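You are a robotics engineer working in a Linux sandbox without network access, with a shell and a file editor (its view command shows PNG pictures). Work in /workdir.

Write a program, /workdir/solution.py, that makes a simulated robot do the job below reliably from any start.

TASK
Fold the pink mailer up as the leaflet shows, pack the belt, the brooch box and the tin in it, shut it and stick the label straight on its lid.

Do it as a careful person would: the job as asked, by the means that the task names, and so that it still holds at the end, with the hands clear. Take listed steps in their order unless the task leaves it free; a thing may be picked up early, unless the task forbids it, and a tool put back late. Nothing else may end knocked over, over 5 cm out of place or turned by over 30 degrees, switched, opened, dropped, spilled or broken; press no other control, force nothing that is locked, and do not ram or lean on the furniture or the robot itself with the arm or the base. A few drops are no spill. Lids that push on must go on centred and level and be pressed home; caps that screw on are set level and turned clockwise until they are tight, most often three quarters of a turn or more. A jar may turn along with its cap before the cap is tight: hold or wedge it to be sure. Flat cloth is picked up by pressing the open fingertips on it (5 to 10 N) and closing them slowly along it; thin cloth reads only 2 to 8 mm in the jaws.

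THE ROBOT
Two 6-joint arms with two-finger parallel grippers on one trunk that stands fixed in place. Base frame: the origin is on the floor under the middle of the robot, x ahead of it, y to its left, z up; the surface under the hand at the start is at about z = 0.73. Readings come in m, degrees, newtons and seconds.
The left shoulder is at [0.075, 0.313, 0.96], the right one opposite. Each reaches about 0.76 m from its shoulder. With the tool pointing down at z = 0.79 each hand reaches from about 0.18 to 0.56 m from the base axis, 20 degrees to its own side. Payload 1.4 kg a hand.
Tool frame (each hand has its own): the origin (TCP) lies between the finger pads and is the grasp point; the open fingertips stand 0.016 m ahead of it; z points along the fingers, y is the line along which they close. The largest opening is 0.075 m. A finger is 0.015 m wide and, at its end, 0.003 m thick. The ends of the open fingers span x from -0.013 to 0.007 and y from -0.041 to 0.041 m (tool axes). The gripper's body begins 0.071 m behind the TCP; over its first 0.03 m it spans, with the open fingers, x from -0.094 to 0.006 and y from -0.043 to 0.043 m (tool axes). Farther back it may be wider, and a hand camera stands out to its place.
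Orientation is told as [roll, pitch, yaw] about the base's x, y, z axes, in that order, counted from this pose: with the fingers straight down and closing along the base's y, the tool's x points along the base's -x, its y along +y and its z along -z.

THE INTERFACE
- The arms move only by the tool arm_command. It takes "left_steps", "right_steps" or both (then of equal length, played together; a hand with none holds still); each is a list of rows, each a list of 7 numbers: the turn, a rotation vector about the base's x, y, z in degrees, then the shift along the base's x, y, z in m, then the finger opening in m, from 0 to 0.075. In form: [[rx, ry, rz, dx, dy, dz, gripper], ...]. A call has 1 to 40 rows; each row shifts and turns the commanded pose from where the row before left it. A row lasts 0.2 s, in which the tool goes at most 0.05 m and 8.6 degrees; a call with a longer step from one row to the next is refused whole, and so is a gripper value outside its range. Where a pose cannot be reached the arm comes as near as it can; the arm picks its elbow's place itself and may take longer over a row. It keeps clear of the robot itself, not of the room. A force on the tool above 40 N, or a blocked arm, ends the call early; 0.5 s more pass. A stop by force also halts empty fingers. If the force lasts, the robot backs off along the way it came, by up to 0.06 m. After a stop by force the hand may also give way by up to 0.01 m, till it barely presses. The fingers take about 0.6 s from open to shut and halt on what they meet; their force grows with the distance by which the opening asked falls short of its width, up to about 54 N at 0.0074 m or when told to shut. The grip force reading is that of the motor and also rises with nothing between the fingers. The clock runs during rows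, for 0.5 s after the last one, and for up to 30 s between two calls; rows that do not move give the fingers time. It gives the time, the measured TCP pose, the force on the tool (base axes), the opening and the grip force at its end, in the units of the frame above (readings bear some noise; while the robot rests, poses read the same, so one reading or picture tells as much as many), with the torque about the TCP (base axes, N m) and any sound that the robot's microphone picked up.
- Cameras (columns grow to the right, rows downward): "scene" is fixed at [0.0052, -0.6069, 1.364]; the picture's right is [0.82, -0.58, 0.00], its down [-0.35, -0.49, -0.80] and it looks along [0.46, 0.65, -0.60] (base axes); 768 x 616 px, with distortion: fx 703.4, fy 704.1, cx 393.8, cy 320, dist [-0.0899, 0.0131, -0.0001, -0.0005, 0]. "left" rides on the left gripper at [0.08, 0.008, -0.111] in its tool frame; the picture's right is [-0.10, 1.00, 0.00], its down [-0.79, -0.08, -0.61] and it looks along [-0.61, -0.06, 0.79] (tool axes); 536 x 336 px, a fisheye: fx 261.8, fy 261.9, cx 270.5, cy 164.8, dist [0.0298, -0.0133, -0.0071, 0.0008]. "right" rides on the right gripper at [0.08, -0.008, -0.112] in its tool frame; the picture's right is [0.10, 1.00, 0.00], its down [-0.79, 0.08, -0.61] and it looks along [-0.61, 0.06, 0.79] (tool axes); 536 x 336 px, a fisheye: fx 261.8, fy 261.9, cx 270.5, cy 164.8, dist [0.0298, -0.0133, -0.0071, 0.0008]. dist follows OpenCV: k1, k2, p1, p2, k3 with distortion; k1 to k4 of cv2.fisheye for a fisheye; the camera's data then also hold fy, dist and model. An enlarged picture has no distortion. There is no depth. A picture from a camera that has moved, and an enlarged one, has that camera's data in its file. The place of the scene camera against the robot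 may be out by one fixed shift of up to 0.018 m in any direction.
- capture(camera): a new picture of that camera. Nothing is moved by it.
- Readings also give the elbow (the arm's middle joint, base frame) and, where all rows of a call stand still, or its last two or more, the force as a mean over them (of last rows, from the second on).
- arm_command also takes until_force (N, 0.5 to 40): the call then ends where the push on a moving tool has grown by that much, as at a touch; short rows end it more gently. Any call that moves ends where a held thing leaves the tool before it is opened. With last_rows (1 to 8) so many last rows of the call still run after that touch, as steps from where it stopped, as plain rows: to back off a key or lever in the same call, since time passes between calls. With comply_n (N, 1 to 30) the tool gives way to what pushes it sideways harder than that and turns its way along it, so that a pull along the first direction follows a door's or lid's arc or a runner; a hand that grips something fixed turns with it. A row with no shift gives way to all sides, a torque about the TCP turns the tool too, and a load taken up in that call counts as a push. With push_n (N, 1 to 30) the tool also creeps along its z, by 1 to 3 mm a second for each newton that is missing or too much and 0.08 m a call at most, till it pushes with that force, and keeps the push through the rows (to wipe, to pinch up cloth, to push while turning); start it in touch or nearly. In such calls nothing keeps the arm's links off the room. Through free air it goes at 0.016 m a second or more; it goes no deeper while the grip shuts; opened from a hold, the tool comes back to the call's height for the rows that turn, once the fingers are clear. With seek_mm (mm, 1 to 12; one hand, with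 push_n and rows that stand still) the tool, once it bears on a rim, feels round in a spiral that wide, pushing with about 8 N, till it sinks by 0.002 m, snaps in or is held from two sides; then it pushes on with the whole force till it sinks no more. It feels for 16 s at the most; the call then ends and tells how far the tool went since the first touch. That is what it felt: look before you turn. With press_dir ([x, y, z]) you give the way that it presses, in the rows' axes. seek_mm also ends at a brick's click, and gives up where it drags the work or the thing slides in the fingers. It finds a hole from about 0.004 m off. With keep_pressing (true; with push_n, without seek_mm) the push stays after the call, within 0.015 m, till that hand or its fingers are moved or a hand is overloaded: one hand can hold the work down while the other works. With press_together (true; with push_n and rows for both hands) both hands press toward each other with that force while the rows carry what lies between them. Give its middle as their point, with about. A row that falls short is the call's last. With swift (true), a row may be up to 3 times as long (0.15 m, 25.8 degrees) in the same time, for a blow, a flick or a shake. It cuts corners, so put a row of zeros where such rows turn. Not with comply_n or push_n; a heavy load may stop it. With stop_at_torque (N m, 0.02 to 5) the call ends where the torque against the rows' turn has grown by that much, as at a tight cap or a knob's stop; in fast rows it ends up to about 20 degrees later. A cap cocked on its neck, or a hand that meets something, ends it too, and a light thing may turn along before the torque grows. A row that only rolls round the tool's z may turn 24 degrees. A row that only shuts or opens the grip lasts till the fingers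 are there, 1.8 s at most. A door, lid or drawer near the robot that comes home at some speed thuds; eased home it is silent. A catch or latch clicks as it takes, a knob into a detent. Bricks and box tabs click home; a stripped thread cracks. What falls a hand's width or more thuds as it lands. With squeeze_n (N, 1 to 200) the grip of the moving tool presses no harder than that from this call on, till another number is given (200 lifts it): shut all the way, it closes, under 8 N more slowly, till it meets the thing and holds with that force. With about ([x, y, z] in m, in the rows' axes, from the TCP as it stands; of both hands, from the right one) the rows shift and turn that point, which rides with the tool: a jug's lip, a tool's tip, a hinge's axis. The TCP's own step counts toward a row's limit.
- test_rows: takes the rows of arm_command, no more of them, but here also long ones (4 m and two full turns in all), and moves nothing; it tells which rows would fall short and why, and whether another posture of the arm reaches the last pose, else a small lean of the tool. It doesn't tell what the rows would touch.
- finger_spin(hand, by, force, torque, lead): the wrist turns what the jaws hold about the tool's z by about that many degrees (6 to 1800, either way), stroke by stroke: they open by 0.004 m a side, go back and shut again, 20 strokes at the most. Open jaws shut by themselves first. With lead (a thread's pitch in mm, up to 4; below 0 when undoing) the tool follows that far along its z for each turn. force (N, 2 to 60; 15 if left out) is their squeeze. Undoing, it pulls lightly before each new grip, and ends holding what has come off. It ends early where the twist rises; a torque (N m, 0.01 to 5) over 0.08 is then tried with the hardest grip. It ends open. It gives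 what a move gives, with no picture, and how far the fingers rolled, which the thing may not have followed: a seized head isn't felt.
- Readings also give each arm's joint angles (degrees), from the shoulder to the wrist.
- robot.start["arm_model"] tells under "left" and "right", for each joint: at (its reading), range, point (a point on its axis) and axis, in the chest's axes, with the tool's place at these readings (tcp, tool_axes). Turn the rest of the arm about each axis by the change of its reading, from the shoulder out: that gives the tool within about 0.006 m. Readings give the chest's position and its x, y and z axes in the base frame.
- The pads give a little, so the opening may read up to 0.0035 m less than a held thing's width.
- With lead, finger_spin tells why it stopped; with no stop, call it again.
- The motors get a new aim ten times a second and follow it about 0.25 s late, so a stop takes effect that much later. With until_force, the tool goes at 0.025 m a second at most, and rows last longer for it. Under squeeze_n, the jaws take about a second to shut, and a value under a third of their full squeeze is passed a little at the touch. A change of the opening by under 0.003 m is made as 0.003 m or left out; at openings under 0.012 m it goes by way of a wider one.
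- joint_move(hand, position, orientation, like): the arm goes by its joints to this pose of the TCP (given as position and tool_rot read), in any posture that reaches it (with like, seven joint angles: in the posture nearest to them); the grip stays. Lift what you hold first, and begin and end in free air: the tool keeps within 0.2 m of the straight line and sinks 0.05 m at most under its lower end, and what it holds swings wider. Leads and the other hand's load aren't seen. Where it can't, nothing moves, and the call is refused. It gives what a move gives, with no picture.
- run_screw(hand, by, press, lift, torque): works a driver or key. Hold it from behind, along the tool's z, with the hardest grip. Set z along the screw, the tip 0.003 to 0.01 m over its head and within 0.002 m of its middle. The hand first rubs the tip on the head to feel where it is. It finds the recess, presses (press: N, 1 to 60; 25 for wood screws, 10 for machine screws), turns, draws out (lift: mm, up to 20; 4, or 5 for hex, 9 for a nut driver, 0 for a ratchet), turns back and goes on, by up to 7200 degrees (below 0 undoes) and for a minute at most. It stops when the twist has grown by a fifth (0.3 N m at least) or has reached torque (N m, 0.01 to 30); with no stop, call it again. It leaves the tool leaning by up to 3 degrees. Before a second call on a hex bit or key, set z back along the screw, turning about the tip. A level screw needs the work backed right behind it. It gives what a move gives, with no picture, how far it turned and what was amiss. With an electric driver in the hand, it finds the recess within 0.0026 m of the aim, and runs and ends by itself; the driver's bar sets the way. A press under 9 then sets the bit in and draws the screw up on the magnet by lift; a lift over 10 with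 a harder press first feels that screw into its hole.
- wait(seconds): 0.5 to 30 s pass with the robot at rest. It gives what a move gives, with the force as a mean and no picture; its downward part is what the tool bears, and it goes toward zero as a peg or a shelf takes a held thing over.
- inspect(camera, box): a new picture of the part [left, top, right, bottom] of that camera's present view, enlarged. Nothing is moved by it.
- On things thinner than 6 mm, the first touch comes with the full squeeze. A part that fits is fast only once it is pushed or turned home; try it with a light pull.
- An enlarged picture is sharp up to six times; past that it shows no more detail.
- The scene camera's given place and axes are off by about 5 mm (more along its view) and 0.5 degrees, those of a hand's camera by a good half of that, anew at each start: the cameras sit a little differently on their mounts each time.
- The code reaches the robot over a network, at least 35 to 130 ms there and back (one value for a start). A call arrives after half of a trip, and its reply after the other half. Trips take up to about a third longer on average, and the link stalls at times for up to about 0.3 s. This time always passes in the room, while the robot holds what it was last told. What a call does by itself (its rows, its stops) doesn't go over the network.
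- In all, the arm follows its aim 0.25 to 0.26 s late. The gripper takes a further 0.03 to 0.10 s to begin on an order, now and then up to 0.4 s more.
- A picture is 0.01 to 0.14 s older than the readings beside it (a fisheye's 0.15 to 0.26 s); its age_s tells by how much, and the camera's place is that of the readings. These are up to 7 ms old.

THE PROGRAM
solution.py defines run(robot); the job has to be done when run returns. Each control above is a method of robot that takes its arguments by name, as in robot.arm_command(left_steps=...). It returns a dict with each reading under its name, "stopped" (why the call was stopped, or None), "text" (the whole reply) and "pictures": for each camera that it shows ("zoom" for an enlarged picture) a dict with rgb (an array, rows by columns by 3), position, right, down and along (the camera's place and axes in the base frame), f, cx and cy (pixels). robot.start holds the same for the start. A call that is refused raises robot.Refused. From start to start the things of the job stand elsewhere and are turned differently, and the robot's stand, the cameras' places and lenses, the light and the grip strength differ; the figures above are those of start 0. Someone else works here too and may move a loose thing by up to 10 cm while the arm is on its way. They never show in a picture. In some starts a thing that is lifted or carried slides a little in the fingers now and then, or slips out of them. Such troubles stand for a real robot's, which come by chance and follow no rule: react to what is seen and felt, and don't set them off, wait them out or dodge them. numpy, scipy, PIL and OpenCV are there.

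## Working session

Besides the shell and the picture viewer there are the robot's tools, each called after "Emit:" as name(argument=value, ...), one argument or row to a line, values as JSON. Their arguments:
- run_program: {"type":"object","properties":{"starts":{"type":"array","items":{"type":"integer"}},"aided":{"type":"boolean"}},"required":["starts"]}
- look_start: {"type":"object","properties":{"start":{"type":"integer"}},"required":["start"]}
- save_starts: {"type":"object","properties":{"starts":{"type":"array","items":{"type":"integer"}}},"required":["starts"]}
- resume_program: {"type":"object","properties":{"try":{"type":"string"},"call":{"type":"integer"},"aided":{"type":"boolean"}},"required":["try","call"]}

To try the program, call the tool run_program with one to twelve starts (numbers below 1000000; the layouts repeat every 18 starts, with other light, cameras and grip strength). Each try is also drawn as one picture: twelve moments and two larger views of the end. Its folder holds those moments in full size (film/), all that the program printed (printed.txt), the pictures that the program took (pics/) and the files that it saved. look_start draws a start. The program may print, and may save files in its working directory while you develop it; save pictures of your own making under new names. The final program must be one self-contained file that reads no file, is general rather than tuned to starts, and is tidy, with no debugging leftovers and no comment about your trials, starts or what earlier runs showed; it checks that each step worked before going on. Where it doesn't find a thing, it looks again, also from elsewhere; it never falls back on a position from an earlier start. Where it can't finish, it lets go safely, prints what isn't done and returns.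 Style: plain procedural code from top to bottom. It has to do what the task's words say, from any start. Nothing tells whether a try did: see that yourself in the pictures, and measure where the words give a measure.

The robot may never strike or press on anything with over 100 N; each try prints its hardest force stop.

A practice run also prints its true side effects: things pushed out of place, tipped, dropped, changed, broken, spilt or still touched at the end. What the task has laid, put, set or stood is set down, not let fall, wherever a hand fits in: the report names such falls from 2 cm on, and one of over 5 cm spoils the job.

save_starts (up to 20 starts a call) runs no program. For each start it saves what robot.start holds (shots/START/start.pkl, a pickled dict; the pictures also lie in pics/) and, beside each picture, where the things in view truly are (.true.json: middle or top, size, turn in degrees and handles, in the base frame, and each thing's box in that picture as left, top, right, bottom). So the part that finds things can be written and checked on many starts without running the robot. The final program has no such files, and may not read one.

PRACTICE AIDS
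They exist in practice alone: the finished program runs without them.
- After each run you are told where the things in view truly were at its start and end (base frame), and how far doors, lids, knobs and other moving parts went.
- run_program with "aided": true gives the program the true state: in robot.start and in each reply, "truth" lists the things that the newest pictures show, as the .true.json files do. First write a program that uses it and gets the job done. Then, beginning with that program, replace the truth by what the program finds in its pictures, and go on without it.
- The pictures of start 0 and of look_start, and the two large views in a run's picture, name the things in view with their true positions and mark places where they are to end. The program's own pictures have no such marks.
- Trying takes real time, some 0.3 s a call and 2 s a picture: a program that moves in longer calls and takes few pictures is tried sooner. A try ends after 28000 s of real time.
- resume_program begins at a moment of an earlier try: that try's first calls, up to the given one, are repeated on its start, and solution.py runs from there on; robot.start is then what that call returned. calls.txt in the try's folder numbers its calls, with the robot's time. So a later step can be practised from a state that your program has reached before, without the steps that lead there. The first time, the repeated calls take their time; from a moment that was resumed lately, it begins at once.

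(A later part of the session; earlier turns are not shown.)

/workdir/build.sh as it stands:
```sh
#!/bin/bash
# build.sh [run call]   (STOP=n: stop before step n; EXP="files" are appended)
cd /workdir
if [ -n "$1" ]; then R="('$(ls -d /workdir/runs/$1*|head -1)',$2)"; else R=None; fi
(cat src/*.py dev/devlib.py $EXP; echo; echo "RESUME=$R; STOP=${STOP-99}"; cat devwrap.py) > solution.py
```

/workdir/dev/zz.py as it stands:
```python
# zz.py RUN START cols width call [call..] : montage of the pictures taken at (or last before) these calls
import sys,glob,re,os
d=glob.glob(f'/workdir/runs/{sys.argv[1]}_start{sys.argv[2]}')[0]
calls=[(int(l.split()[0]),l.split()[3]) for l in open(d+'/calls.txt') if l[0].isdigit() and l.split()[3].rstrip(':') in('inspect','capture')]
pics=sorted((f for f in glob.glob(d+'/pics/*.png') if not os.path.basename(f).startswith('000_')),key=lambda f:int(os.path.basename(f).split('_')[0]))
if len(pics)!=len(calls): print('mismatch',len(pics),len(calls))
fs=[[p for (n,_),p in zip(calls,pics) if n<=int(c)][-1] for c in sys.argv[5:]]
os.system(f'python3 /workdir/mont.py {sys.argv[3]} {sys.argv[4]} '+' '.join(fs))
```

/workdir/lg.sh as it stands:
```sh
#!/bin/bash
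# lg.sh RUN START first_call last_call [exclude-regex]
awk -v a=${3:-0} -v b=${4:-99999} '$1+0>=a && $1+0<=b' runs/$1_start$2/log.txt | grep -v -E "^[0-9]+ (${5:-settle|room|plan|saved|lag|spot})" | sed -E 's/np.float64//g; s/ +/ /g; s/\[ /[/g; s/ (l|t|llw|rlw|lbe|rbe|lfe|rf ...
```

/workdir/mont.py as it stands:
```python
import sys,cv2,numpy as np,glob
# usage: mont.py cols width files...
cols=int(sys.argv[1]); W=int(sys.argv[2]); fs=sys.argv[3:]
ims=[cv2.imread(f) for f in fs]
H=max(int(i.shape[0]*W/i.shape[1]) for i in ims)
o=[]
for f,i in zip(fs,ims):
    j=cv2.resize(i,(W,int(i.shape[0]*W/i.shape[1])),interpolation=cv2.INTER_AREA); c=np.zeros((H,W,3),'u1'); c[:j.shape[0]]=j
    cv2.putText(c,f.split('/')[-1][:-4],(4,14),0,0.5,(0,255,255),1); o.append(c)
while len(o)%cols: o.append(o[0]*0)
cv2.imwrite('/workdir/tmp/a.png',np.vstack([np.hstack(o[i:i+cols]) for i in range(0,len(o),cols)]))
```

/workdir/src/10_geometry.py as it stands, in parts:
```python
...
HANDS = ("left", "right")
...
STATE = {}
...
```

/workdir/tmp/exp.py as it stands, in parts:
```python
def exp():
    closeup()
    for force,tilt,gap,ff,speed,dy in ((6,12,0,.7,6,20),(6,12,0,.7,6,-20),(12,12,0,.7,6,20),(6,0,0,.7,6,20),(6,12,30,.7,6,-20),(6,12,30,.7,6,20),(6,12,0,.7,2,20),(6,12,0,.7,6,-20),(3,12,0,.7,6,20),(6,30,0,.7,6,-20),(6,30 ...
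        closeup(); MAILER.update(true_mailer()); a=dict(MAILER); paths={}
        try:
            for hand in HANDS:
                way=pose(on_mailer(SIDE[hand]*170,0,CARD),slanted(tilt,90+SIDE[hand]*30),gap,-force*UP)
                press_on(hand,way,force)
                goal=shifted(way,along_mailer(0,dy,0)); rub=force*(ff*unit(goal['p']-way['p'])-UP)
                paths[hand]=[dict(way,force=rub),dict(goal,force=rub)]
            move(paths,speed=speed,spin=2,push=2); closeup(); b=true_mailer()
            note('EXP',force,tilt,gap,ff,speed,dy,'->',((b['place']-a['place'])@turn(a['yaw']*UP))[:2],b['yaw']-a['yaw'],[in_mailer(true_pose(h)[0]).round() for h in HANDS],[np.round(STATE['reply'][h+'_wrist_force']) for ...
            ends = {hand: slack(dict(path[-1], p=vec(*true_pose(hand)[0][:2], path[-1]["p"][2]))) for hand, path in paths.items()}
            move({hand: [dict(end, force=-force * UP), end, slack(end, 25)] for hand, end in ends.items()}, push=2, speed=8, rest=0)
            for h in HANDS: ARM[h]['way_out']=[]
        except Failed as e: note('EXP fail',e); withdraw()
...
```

Emit:
resume_program(
  try="074_start22",
  call=165,
  aided=true,
)

```text
start 22: the program ran to its end; ended at 392 s after 247 calls; force stops 0; side effects: none; picture: runs/075_start22/film.png
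truly, at the start (base frame, m): pink mailer middle [0.344, -0.044, 0.731], turned -98.0 degrees; belt middle [0.441, 0.3, 0.744], turned -43.0 degrees; pink mailer inside top [0.348, -0.044, 0.733], turned -98.0 degrees; brooch box middle [0.495, 0.359, 0.744], turned -39.0 degrees; tin middle [0.55, 0.417, 0.744], turned -43.0 degrees; label middle [0.395, -0.343, 0.805], turned -86.0 degrees; pink mailer front wall middle [0.261, -0.033, 0.731], turned to 0.0 degrees (shut 90.0, open 0.0); pink mailer left inner wall middle [0.369, 0.141, 0.731], turned to 0.0 degrees (shut 90.0, open 0.0); pink mailer right front ear middle [0.247, -0.14, 0.731], turned to -0.0 degrees (shut 90.0, open 0.0); pink mailer left wall top middle [0.365, 0.108, 0.731], turned to 0.0 degrees (shut 90.0, open 0.0); pink mailer left front ear middle [0.277, 0.075, 0.731], turned to -0.0 degrees (shut 90.0, open 0.0); pink mailer right outer wall middle [0.328, -0.162, 0.731], turned to -0.0 degrees (shut 90.0, open 0.0); pink mailer left outer wall middle [0.36, 0.074, 0.731], turned to -0.0 degrees (shut 90.0, open 0.0); pink mailer right wall top middle [0.324, -0.195, 0.731], turned to 0.0 degrees (shut 90.0, open 0.0); pink mailer back wall middle [0.428, -0.055, 0.731], turned to -0.0 degrees (shut 90.0, open 0.0); pink mailer right back ear middle [0.412, -0.163, 0.731], turned to 0.0 degrees (shut 90.0, open 0.0)
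truly, at the end (base frame, m): pink mailer middle [0.409, -0.043, 0.732], turned -100.0 degrees; belt middle [0.441, 0.3, 0.744], turned -43.0 degrees; pink mailer inside top [0.413, -0.044, 0.733], turned -100.0 degrees; brooch box middle [0.495, 0.359, 0.744], turned -39.0 degrees; tin middle [0.55, 0.417, 0.744], turned -43.0 degrees; label middle [0.395, -0.343, 0.805], turned -86.0 degrees; pink mailer right inner wall middle [0.378, -0.227, 0.732], turned to 0.2 degrees (shut 90.0, open 0.0); pink mailer left inner wall middle [0.44, 0.14, 0.732], turned to 0.1 degrees (shut 90.0, open 0.0); pink mailer right wall top middle [0.383, -0.194, 0.732], turned to -0.1 degrees (shut 90.0, open 0.0); pink mailer left wall top middle [0.434, 0.107, 0.732], turned to -0.1 degrees (shut 90.0, open 0.0); pink mailer right outer wall middle [0.389, -0.161, 0.732], turned to 0.0 degrees (shut 90.0, open 0.0); pink mailer left outer wall middle [0.429, 0.074, 0.732], turned to 0.0 degrees (shut 90.0, open 0.0); pink mailer right back ear middle [0.473, -0.164, 0.732], turned to 0.0 degrees (shut 90.0, open 0.0); pink mailer left back ear middle [0.509, 0.05, 0.732], turned to 0.0 degrees (shut 90.0, open 0.0); pink mailer left front ear middle [0.345, 0.078, 0.732], turned to 0.0 degrees (shut 90.0, open 0.0); pink mailer right front ear middle [0.309, -0.137, 0.732], turned to 0.0 degrees (shut 90.0, open 0.0)
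truly, parts that move: pink mailer front wall turns from 90 (shut) to 0 (open) degrees: 0 at the start, 0 to 0 on the way, 0 at the end; pink mailer left inner wall turns from 90 (shut) to 0 (open) degrees: 0 at the start, 0 to 0.3 on the way, 0.1 at the end; pink mailer right front ear turns from 90 (shut) to 0 (open) degrees: -0 at the start, -0 to -0 on the way, 0 at the end; pink mailer left wall top turns from 90 (shut) to 0 (open) degrees: 0 at the start, -0.2 to 0 on the way, -0.1 at the end; pink mailer left front ear turns from 90 (shut) to 0 (open) degrees: -0 at the start, -0 to -0 on the way, 0 at the end; pink mailer right outer wall turns from 90 (shut) to 0 (open) degrees: -0 at the start, -0 to 0.1 on the way, 0 at the end; pink mailer left outer wall turns from 90 (shut) to 0 (open) degrees: -0 at the start, -0 to -0 on the way, 0 at the end; pink mailer right wall top turns from 90 (shut) to 0 (open) degrees: 0 at the start, -0.3 to 0 on the way, -0.1 at the end
```

```bash
cd /workdir; grep EXP runs/075*/log.txt | sed -E 's/array//g; s/ +/ /g' | cut -c1-170
```

```text
190 EXP 6 12 0 0.7 6 20 -> [-3.2 15.7] 0.0 [([-168., 45., 3.]), ([166., 47., 4.])] [([-1., -0., 2.]), ([-2., 0., 0.])]
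212 EXP 6 12 0 0.7 6 -20 -> [ 0.2 -23.2] 1.0 [([-168., -28., 3.]), ([169., -23., 4.])] [([ 4., -1., 6.]), ([4., 1., 6.])]
234 EXP 12 12 0 0.7 6 20 -> [-3.1 16.8] -3.0 [([-166., 73., 3.]), ([164., 75., 7.])] [([-2., 1., 1.]), ([-1., 1., 1.])]
256 EXP 6 0 0 0.7 6 20 -> [-0.5 31.4] 0.0 [([-170., 38., 2.]), ([169., 39., 2.])] [([-3., -0., 4.]), ([-2., 0., 3.])]
278 EXP 6 12 30 0.7 6 -20 -> [ 0.5 -20.2] 0.0 [([-168., -27., 3.]), ([168., -24., 4.])] [([ 5., -1., 6.]), ([ 4., -0., 7.])]
300 EXP 6 12 30 0.7 6 20 -> [-1.4 25.1] 1.0 [([-169., 35., 3.]), ([171., 37., 4.])] [([-3., 0., 3.]), ([-3., -0., 2.])]
322 EXP 6 12 0 0.7 2 20 -> [ 1.4 16.4] -3.0 [([-169., 36., 2.]), ([167., 39., 3.])] [([-3., 1., 4.]), ([-2., 1., 3.])]
344 EXP 6 12 0 0.7 6 -20 -> [ -0.3 -27.7] 1.0 [([-168., -33., 3.]), ([168., -25., 4.])] [([ 3., -2., 6.]), ([3., 1., 6.])]
366 EXP 3 12 0 0.7 6 20 -> [-1.8 25.1] 0.0 [([-170., 31., 3.]), ([167., 33., 4.])] [([-2., -0., 2.]), ([-0., 1., 0.])]
388 EXP 6 30 0 0.7 6 -20 -> [ -1.1 -15.5] 1.0 [([-168., -19., 5.]), ([168., -14., 6.])] [([ 5., -0., 7.]), ([4., 0., 8.])]
410 EXP 6 30 0 0.7 6 20 -> [-1. 17.1] 0.0 [([-172., 32., 4.]), ([172., 37., 5.])] [([-4., 2., 4.]), ([-3., 0., 3.])]
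```

```bash
cd /workdir; python3 - <<'EOF'
import re
s=open('tmp/exp.py').read()
s=re.sub(r'in \(\(6,12,0,.*\)\):','in ((6,12,0,.3,6,50),(6,12,0,.5,6,-50),(6,12,0,0,6,50),(4,12,0,.5,6,-50),(4,12,0,.3,6,50),(6,12,0,.3,6,-50),(6,12,0,.45,6,50),(6,34,0,.5,6,-50),(6,34,0,.3,6,50)):',s)
s=s.replace("[np.round(STATE['reply'][h+'_wrist_force']) for h in HANDS]","[round(STATE['reply'][h+'_wrist_force'][2]) for h in HANDS]")
open('tmp/exp.py','w').write(s)
EOF
EXP=tmp/exp.py ./build.sh 074_start22 165
```

```text
(no output)
```

Emit:
resume_program(
  try="074_start22",
  call=165,
  aided=true,
)

```text
start 22: the program ran to its end; ended at 378 s after 219 calls; force stops 0; side effects: none; picture: runs/076_start22/film.png
truly, at the start (base frame, m): pink mailer middle [0.344, -0.044, 0.731], turned -98.0 degrees; belt middle [0.441, 0.3, 0.744], turned -43.0 degrees; pink mailer inside top [0.348, -0.044, 0.733], turned -98.0 degrees; brooch box middle [0.495, 0.359, 0.744], turned -39.0 degrees; tin middle [0.55, 0.417, 0.744], turned -43.0 degrees; label middle [0.395, -0.343, 0.805], turned -86.0 degrees; pink mailer front wall middle [0.261, -0.033, 0.731], turned to 0.0 degrees (shut 90.0, open 0.0); pink mailer left inner wall middle [0.369, 0.141, 0.731], turned to 0.0 degrees (shut 90.0, open 0.0); pink mailer right front ear middle [0.247, -0.14, 0.731], turned to -0.0 degrees (shut 90.0, open 0.0); pink mailer left wall top middle [0.365, 0.108, 0.731], turned to 0.0 degrees (shut 90.0, open 0.0); pink mailer left front ear middle [0.277, 0.075, 0.731], turned to -0.0 degrees (shut 90.0, open 0.0); pink mailer right outer wall middle [0.328, -0.162, 0.731], turned to -0.0 degrees (shut 90.0, open 0.0); pink mailer left outer wall middle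 [0.36, 0.074, 0.731], turned to -0.0 degrees (shut 90.0, open 0.0); pink mailer right wall top middle [0.324, -0.195, 0.731], turned to 0.0 degrees (shut 90.0, open 0.0); pink mailer back wall middle [0.428, -0.055, 0.731], turned to -0.0 degrees (shut 90.0, open 0.0); pink mailer right back ear middle [0.412, -0.163, 0.731], turned to 0.0 degrees (shut 90.0, open 0.0)
truly, at the end (base frame, m): pink mailer middle [0.423, -0.053, 0.732], turned -98.0 degrees; belt middle [0.441, 0.3, 0.744], turned -43.0 degrees; pink mailer inside top [0.427, -0.054, 0.733], turned -98.0 degrees; brooch box middle [0.495, 0.359, 0.744], turned -39.0 degrees; tin middle [0.55, 0.417, 0.744], turned -43.0 degrees; label middle [0.395, -0.343, 0.805], turned -86.0 degrees; pink mailer right inner wall middle [0.398, -0.238, 0.732], turned to 0.2 degrees (shut 90.0, open 0.0); pink mailer right wall top middle [0.403, -0.205, 0.732], turned to -0.2 degrees (shut 90.0, open 0.0); pink mailer left inner wall middle [0.448, 0.131, 0.732], turned to 0.2 degrees (shut 90.0, open 0.0); pink mailer left wall top middle [0.443, 0.098, 0.732], turned to -0.2 degrees (shut 90.0, open 0.0); pink mailer right outer wall middle [0.407, -0.171, 0.732], turned to 0.0 degrees (shut 90.0, open 0.0); pink mailer left outer wall middle [0.439, 0.065, 0.732], turned to 0.0 degrees (shut 90.0, open 0.0); pink mailer left front ear middle [0.355, 0.065, 0.732], turned to 0.0 degrees (shut 90.0, open 0.0); pink mailer right back ear middle [0.491, -0.172, 0.732], turned to 0.0 degrees (shut 90.0, open 0.0); pink mailer right front ear middle [0.326, -0.15, 0.732], turned to 0.0 degrees (shut 90.0, open 0.0); pink mailer left back ear middle [0.52, 0.043, 0.732], turned to 0.0 degrees (shut 90.0, open 0.0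)
truly, parts that move: pink mailer front wall turns from 90 (shut) to 0 (open) degrees: 0 at the start, 0 to 0 on the way, 0 at the end; pink mailer left inner wall turns from 90 (shut) to 0 (open) degrees: 0 at the start, 0 to 0.3 on the way, 0.2 at the end; pink mailer right front ear turns from 90 (shut) to 0 (open) degrees: -0 at the start, -0 to -0 on the way, 0 at the end; pink mailer left wall top turns from 90 (shut) to 0 (open) degrees: 0 at the start, -0.2 to 0 on the way, -0.2 at the end; pink mailer left front ear turns from 90 (shut) to 0 (open) degrees: -0 at the start, -0 to -0 on the way, 0 at the end; pink mailer right outer wall turns from 90 (shut) to 0 (open) degrees: -0 at the start, -0 to -0 on the way, 0 at the end; pink mailer left outer wall turns from 90 (shut) to 0 (open) degrees: -0 at the start, -0 to -0 on the way, 0 at the end; pink mailer right wall top turns from 90 (shut) to 0 (open) degrees: 0 at the start, -0.2 to 0 on the way, -0.2 at the end
```

```bash
cd /workdir; grep EXP runs/076*/log.txt | sed -E 's/array//g; s/ +/ /g' | cut -c1-170; for s in 23 26; do echo "--- $s"; W=175 ./lg.sh 074 $s 0 9999 'settle|plan|saved|lag|spot' | awk '/===== 5/{on=1} on' | sed -E 's/\| err.*\| M/M/; s/ (rwt|riw|row|rfe|rbe|llw|rlw|t|l)=[-0-9]+//g' | head -19; done
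```

```text
190 EXP 6 12 0 0.3 6 50 -> [ 1.3 33.5] 0.0 [([-171., 36., 2.]), ([171., 34., 3.])] [8, 8]
212 EXP 6 12 0 0.5 6 -50 -> [ -0.8 -44.5] 1.0 [([-169., -51., 3.]), ([168., -47., 4.])] [5, 8]
234 EXP 6 12 0 0 6 50 -> [-0.7 6. ] 0.0 [([-172., 9., 1.]), ([173., 7., 2.])] [9, 11]
254 EXP fail the arms cannot make a move: right hand would fall short: row 6, 7, 8, 9, 10 (row 6: the arm would meet the robot's body; short by 0.005 m and 0.0 degrees; n
286 EXP 4 12 0 0.3 6 50 -> [ 0.3 38.3] -1.0 [([-170., 42., 2.]), ([171., 38., 3.])] [4, 5]
308 EXP 6 12 0 0.3 6 -50 -> [ 0.5 -39.3] 0.0 [([-168., -45., 3.]), ([167., -43., 4.])] [3, 5]
330 EXP 6 12 0 0.5 6 50 -> [ 0.1 42.4] 0.0 [([-171., 47., 2.]), ([170., 47., 3.])] [8, 6]
350 EXP fail the arms cannot make a move: right hand would fall short: row 4, 5, 6, 7, 8, 9, 10, 11 (row 4: the arm would meet the robot's body; short by 0.006 m and 0.0 
382 EXP 6 34 0 0.3 6 50 -> [-0.9 42.3] 0.0 [([-170., 44., 4.]), ([167., 47., 5.])] [10, 12]
--- 23
1006 ===== 5 do_left_side real=935
1020 pinched 2.0 r aim [84. 42.6 34.6] is [83.6 42.3 34.7] M[380 -14 732] -90 t0 bw=72 fw=83 lbe=87
1036 LOOK 3 c=0.95 moved -0.2,4.6,-0.8 lfe:89 lbe:87 M[382 -15 732] -91 t0 bw=91 fw=82 lbe=87
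1036 room left 146.0
1043 rocked r aim [90.5 29.1 29.3] is [93.1 32.6 31.3] M[387 -17 753] -92 t12 bw=91
1052 rolled 27.5 l aim [-65. 32. 22.7] is [-59.2 37.4 31. ] M[387 -16 731] -91 t0 lbe=90 lfe=90 liw=65 low=90 lwt=88
1058 squeezed 3 8.5 l aim [-84.5 32. 17. ] is [-80.5 31.2 16.7] M[386 -17 732] -91 t0 lbe=90 lfe=90 liw=110 low=90 lwt=70
1060 lock 3 9.0 l aim [-84.5 32. 17. ] is [-80. 30.9 16.7] M[386 -17 731] -91 t0 lbe=90 lfe=90 liw=110 low=90 lwt=70
1062 lock 12 9.0 l aim [-84.5 32. 11. ] is [-78.7 32. 16.9] M[386 -17 731] -91 t0 lbe=90 lfe=90 liw=110 low=90 lwt=70
1064 lock 20 9.2 l aim [-84.5 32. 11. ] is [-77.7 31.2 16.6] M[386 -17 731] -91 t0 lbe=90 lfe=90 liw=110 low=90 lwt=70
1067 pressed l aim [-83. 32. 11.] is [-75. 30.6 15.2] M[386 -17 731] -91 t0 lbe=90 lfe=90 liw=106 low=90 lwt=71
1073 squeezed 0 8.5 l aim [-84.5 32. 17. ] is [-82.2 31.8 17.5] M[386 -16 732] -91 t0 lbe=90 lfe=90 liw=110 low=90 lwt=70
1075 lock 0 9.0 l aim [-84.5 32. 17. ] is [-82. 31.7 17.6] M[386 -16 732] -91 t0 lbe=90 lfe=90 liw=110 low=90 lwt=70
1077 lock 12 9.2 l aim [-84.5 32. 11. ] is [-79.2 32.5 17.4] M[386 -16 731] -91 t0 lbe=90 lfe=90 liw=110 low=90 lwt=70
1079 lock 20 9.2 l aim [-84.5 32. 11. ] is [-79.3 31.6 16.7] M[386 -16 731] -91 t0 lbe=90 lfe=90 liw=110 low=90 lwt=70
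1082 pressed l aim [-83. 32. 11.] is [-75.7 31.5 16.3] M[386 -16 731] -91 t0 lbe=90 lfe=90 liw=109 low=90 lwt=70
1088 squeezed 0 8.5 l aim [-84.5 32. 17. ] is [-82.2 31.2 17.1] M[386 -16 732] -91 t0 lbe=90 lfe=90 liw=110 low=90 lwt=70
1090 lock 0 9.0 l aim [-84.5 32. 17. ] is [-82.3 31.5 17.1] M[386 -16 732] -91 t0 lbe=90 lfe=90 liw=110 low=90 lwt=70
1092 lock 12 9.2 l aim [-84.5 32. 11. ] is [-79.1 32.1 16.9] M[386 -16 731] -91 t0 lbe=90 lfe=90 liw=110 low=90 lwt=70
--- 26
756 ===== 5 do_left_side real=746
768 pinched 2.2 r aim [84. 43.2 34.8] is [83.5 42.9 35. ] M[408 57 732] -81 t0 bw=72 fw=82 lbe=88
784 LOOK 3 c=0.95 moved -4.3,4.3,-2.4 lfe:91 lbe:87 M[412 57 732] -83 t0 bw=91 fw=82 lbe=88
784 room left 157.4
791 rocked r aim [93.6 31.9 28.6] is [94.6 32.5 29.5] M[413 55 752] -84 t12 bw=92 fw=82
800 rolled 28.2 l aim [-65. 32. 22.7] is [-58.8 42.3 33.1] M[414 56 731] -84 t0 lbe=90 lfe=92 liw=78 low=89 lwt=74
806 squeezed 3 8.4 l aim [-84.5 32. 17. ] is [-80.2 34.1 17.4] M[414 55 732] -83 t0 lbe=90 lfe=90 liw=110 low=90 lwt=70
808 lock 3 9.0 l aim [-84.5 32. 17. ] is [-80.4 34.2 17.3] M[414 55 732] -83 t0 lbe=90 lfe=90 liw=110 low=90 lwt=70
810 lock 12 9.0 l aim [-84.5 32. 11. ] is [-79.9 35.3 19.3] M[414 55 731] -83 t0 lbe=90 lfe=90 liw=110 low=90 lwt=70
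812 lock 20 9.0 l aim [-84.5 32. 11. ] is [-80.4 34.7 19. ] M[414 55 731] -83 t0 lbe=90 lfe=90 liw=110 low=90 lwt=70
815 pressed l aim [-83. 32. 11.] is [-78.8 34.2 17.5] M[414 55 731] -83 t0 lbe=90 lfe=89 liw=96 low=89 lwt=74
821 squeezed 0 8.4 l aim [-84.5 32. 17. ] is [-81. 33. 17.3] M[414 55 732] -83 t0 lbe=90 lfe=90 liw=110 low=90 lwt=70
823 lock 0 9.0 l aim [-84.5 32. 17. ] is [-81.3 33.2 17.3] M[414 55 732] -83 t0 lbe=90 lfe=90 liw=110 low=90 lwt=70
825 lock 12 9.3 l aim [-84.5 32. 11. ] is [-81.2 35.4 19.3] M[414 55 731] -83 t0 lbe=90 lfe=90 liw=110 low=90 lwt=70
827 lock 20 9.0 l aim [-84.5 32. 11. ] is [-81.7 35.4 19.6] M[414 55 731] -83 t0 lbe=90 lfe=90 liw=110 low=90 lwt=70
830 pressed l aim [-83. 32. 11.] is [-78.3 34.8 18.2] M[414 55 731] -83 t0 lbe=90 lfe=89 liw=96 low=89 lwt=74
836 squeezed 0 8.4 l aim [-84.5 32. 17. ] is [-80.8 32.6 17.6] M[414 55 732] -83 t0 lbe=90 lfe=90 liw=110 low=90 lwt=70
838 lock 0 9.0 l aim [-84.5 32. 17. ] is [-81.9 33.2 17.6] M[414 55 732] -83 t0 lbe=90 lfe=90 liw=110 low=90 lwt=70
840 lock 12 9.3 l aim [-84.5 32. 11. ] is [-81.5 35.2 19. ] M[413 55 731] -83 t0 lbe=90 lfe=90 liw=110 low=90 lwt=70
```

```bash
cd /workdir; for s in 18 21 22 24; do echo "--- $s"; W=175 ./lg.sh 074 $s 0 9999 'settle|plan|saved|lag|spot|LOOK|room' | awk '/===== 5/{on=1} /===== 6/{on=0} on&&/rolled|squeezed|lock|pressed/' | sed -E 's/ aim \[[^]]*\]//; s/M\[[^]]*\] -[0-9]+ t0//; s/ (rwt|riw|row|rfe|rbe|llw|rlw|t|l)=[-0-9]+//g' | head -12; done;  python3 dev/zz.py 074 23 2 760 1052 1067
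```

```text
--- 18
1042 rolled 27.7 l is [-46.8 48.1 46.4]  lbe=90 lfe=92 liw=73 low=90 lwt=65
1050 squeezed 6 8.7 l is [-75.6 31.1 15.8]  lbe=90 lfe=90 liw=111 low=90 lwt=69
1052 lock 6 9.5 l is [-75.2 30.8 15.9]  lbe=90 lfe=90 liw=111 low=90 lwt=69
1054 lock 12 9.5 l is [-75. 31.6 16.8]  lbe=90 lfe=90 liw=111 low=90 lwt=69
1056 lock 20 9.5 l is [-76.8 29.8 15.7]  lbe=90 lfe=90 liw=111 low=90 lwt=69
1059 pressed l is [-74.5 29.7 15.1]  lbe=90 lfe=90 liw=99 low=89 lwt=73
1065 squeezed 0 8.7 l is [-79.1 31.6 16.2]  lbe=90 lfe=90 liw=111 low=90 lwt=69
1067 lock 0 9.1 l is [-78.9 31.4 16.3]  lbe=90 lfe=90 liw=111 low=90 lwt=69
1069 lock 12 9.1 l is [-79. 33.4 17.6]  lbe=90 lfe=90 liw=111 low=90 lwt=69
1071 lock 20 9.1 l is [-79.2 33. 17.6]  lbe=90 lfe=90 liw=111 low=90 lwt=69
1074 pressed l is [-75.7 29. 15.6]  lbe=90 lfe=89 liw=98 low=89 lwt=74
1082 squeezed 3 8.7 l is [-79.1 27.2 15.3]  lbe=90 lfe=90 liw=111 low=90 lwt=69
--- 21
1060 rolled 25.9 l is [-62.1 39.4 30.7]  lbe=94 lfe=90 liw=66 low=90 lwt=90
1066 squeezed 3 8.5 l is [-80.5 34.2 18.3]  bw=91 lbe=90 lfe=90 liw=109 low=90 lwt=72
1068 lock 3 9.1 l is [-80.4 34.1 18.2]  lbe=90 lfe=90 liw=108 low=90 lwt=72
1070 lock 12 9.2 click, click l is [-76.3 33.7 16.4]  lbe=90 lfe=90 liw=100 low=90 lwt=80
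1073 pressed click, click l is [-73.6 32.2 13.9]  lbe=90 lfe=90 liw=92 low=90 lwt=87
--- 22
1408 rolled 26.6 l is [-61. 38.5 32.1]  lbe=90 lfe=91 liw=82 low=90 lwt=72
1414 squeezed 3 8.4 l is [-81.7 32.3 17.7]  lbe=90 lfe=90 liw=110 low=90 lwt=70
1416 lock 3 9.0 l is [-81.5 32.1 17.7]  lbe=90 lfe=90 liw=110 low=90 lwt=70
1418 lock 12 9.1 l is [-79.3 33. 17.6]  lbe=90 lfe=90 liw=110 low=90 lwt=70
1420 lock 20 9.0 l is [-79.9 33. 17.7]  lbe=90 lfe=90 liw=110 low=90 lwt=70
1423 pressed l is [-76.1 30.7 16.4]  lbe=90 lfe=89 liw=97 low=89 lwt=74
1429 squeezed 0 8.4 l is [-82.8 30.8 17.7]  lbe=90 lfe=90 liw=111 low=90 lwt=69
1431 lock 0 9.0 l is [-83.3 30.7 17.6]  lbe=90 lfe=90 liw=111 low=90 lwt=69
1433 lock 12 9.1 l is [-80.9 31.4 17.8]  lbe=90 lfe=90 liw=111 low=90 lwt=69
1435 lock 20 9.1 l is [-79.8 31.2 17.8]  lbe=90 lfe=90 liw=111 low=90 lwt=69
1438 pressed l is [-77.5 32. 17.2]  lbe=90 lfe=89 liw=98 low=89 lwt=73
1446 squeezed 3 8.4 l is [-82.9 26.7 16.6]  lbe=90 lfe=90 liw=112 low=90 lwt=68
--- 24
752 rolled 27.5 l is [-58.5 41.2 31.4]  lbe=90 lfe=90 liw=77 low=90 lwt=76
758 squeezed 3 8.4 l is [-79.5 34. 16.7]  lbe=90 lfe=90 liw=111 low=90 lwt=69
760 lock 3 9.0 l is [-79.4 33.9 16.7]  lbe=90 lfe=90 liw=111 low=90 lwt=69
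762 lock 12 9.0 l is [-78.4 35.1 17.9]  lbe=90 lfe=90 liw=110 low=90 lwt=70
764 lock 20 9.0 l is [-80.2 35. 17.8]  lbe=90 lfe=90 liw=108 low=90 lwt=72
767 pressed l is [-77.5 34. 17.1]  lbe=90 lfe=90 liw=108 low=90 lwt=70
773 squeezed 0 8.4 l is [-79.9 32.8 17.7]  lbe=90 lfe=90 liw=110 low=90 lwt=71
775 lock 0 9.0 l is [-80.5 33. 17.5]  lbe=90 lfe=90 liw=110 low=90 lwt=70
777 lock 12 9.0 l is [-79.9 34.8 18. ]  lbe=90 lfe=90 liw=108 low=90 lwt=72
779 lock 20 9.0 l is [-80.6 35.5 18.3]  lbe=90 lfe=90 liw=107 low=90 lwt=74
782 pressed click, click l is [-76.8 33.7 16.5]  lbe=90 lfe=90 liw=98 low=90 lwt=81
```

View /workdir/tmp/a.png

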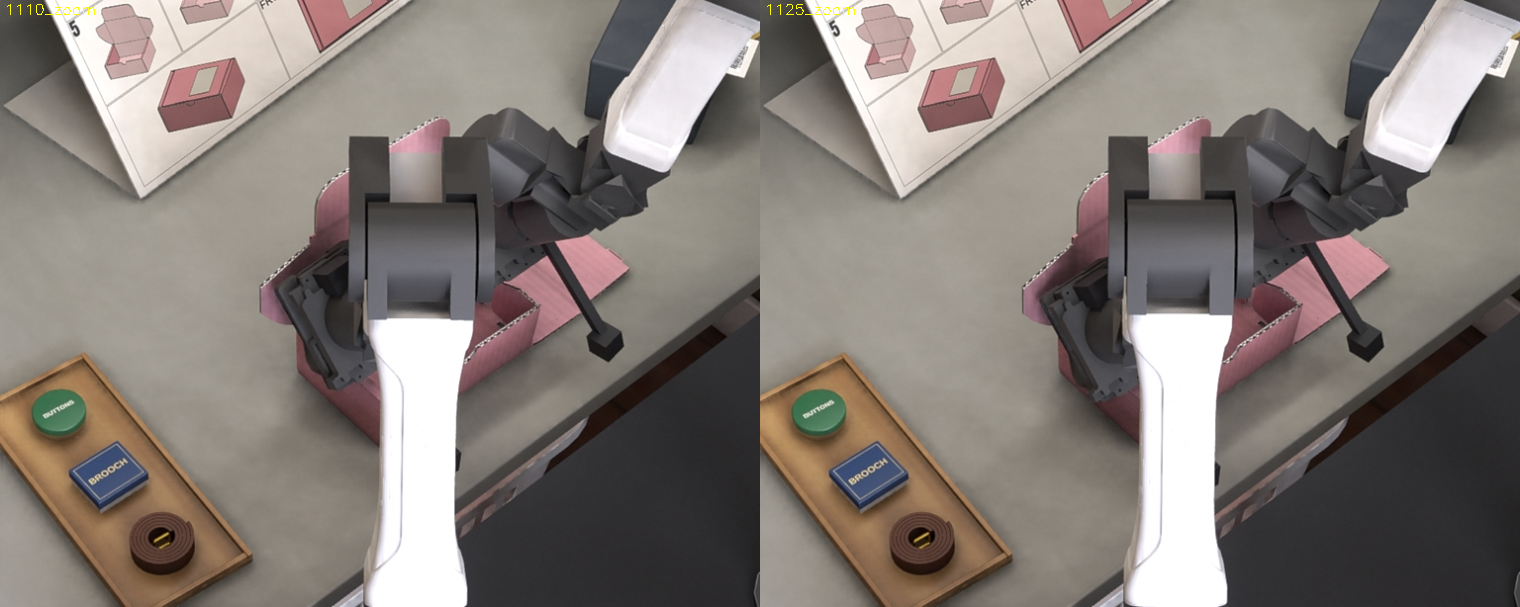

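```bash
cd /workdir; ls; wc -l src/*.py; cat build.sh
```

```text
build.sh
dev
devwrap.py
dry.py
exp.py
exp2.py
exp3.py
lg.sh
lib0.py
mont.py
old
pics
r.sh
res.sh
runs
shots
solution.py
src
start0
tmp
vis0.py
   155 src/10_geometry.py
   200 src/20_motion.py
   358 src/30_model.py
   263 src/40_vision.py
   179 src/44_fit.py
    45 src/45_look.py
   145 src/47_things.py
    89 src/50_start.py
   193 src/60_moves.py
   170 src/70_place.py
   347 src/75_fold.py
   324 src/80_pack.py
    88 src/99_run.py
  2556 total
#!/bin/bash
# build.sh [run call]   (STOP=n: stop before step n; EXP="files" are appended)
cd /workdir
if [ -n "$1" ]; then R="('$(ls -d /workdir/runs/$1*|head -1)',$2)"; else R=None; fi
(cat src/*.py dev/devlib.py $EXP; echo; echo "RESUME=$R; STOP=${STOP-99}"; cat devwrap.py) > solution.py
```

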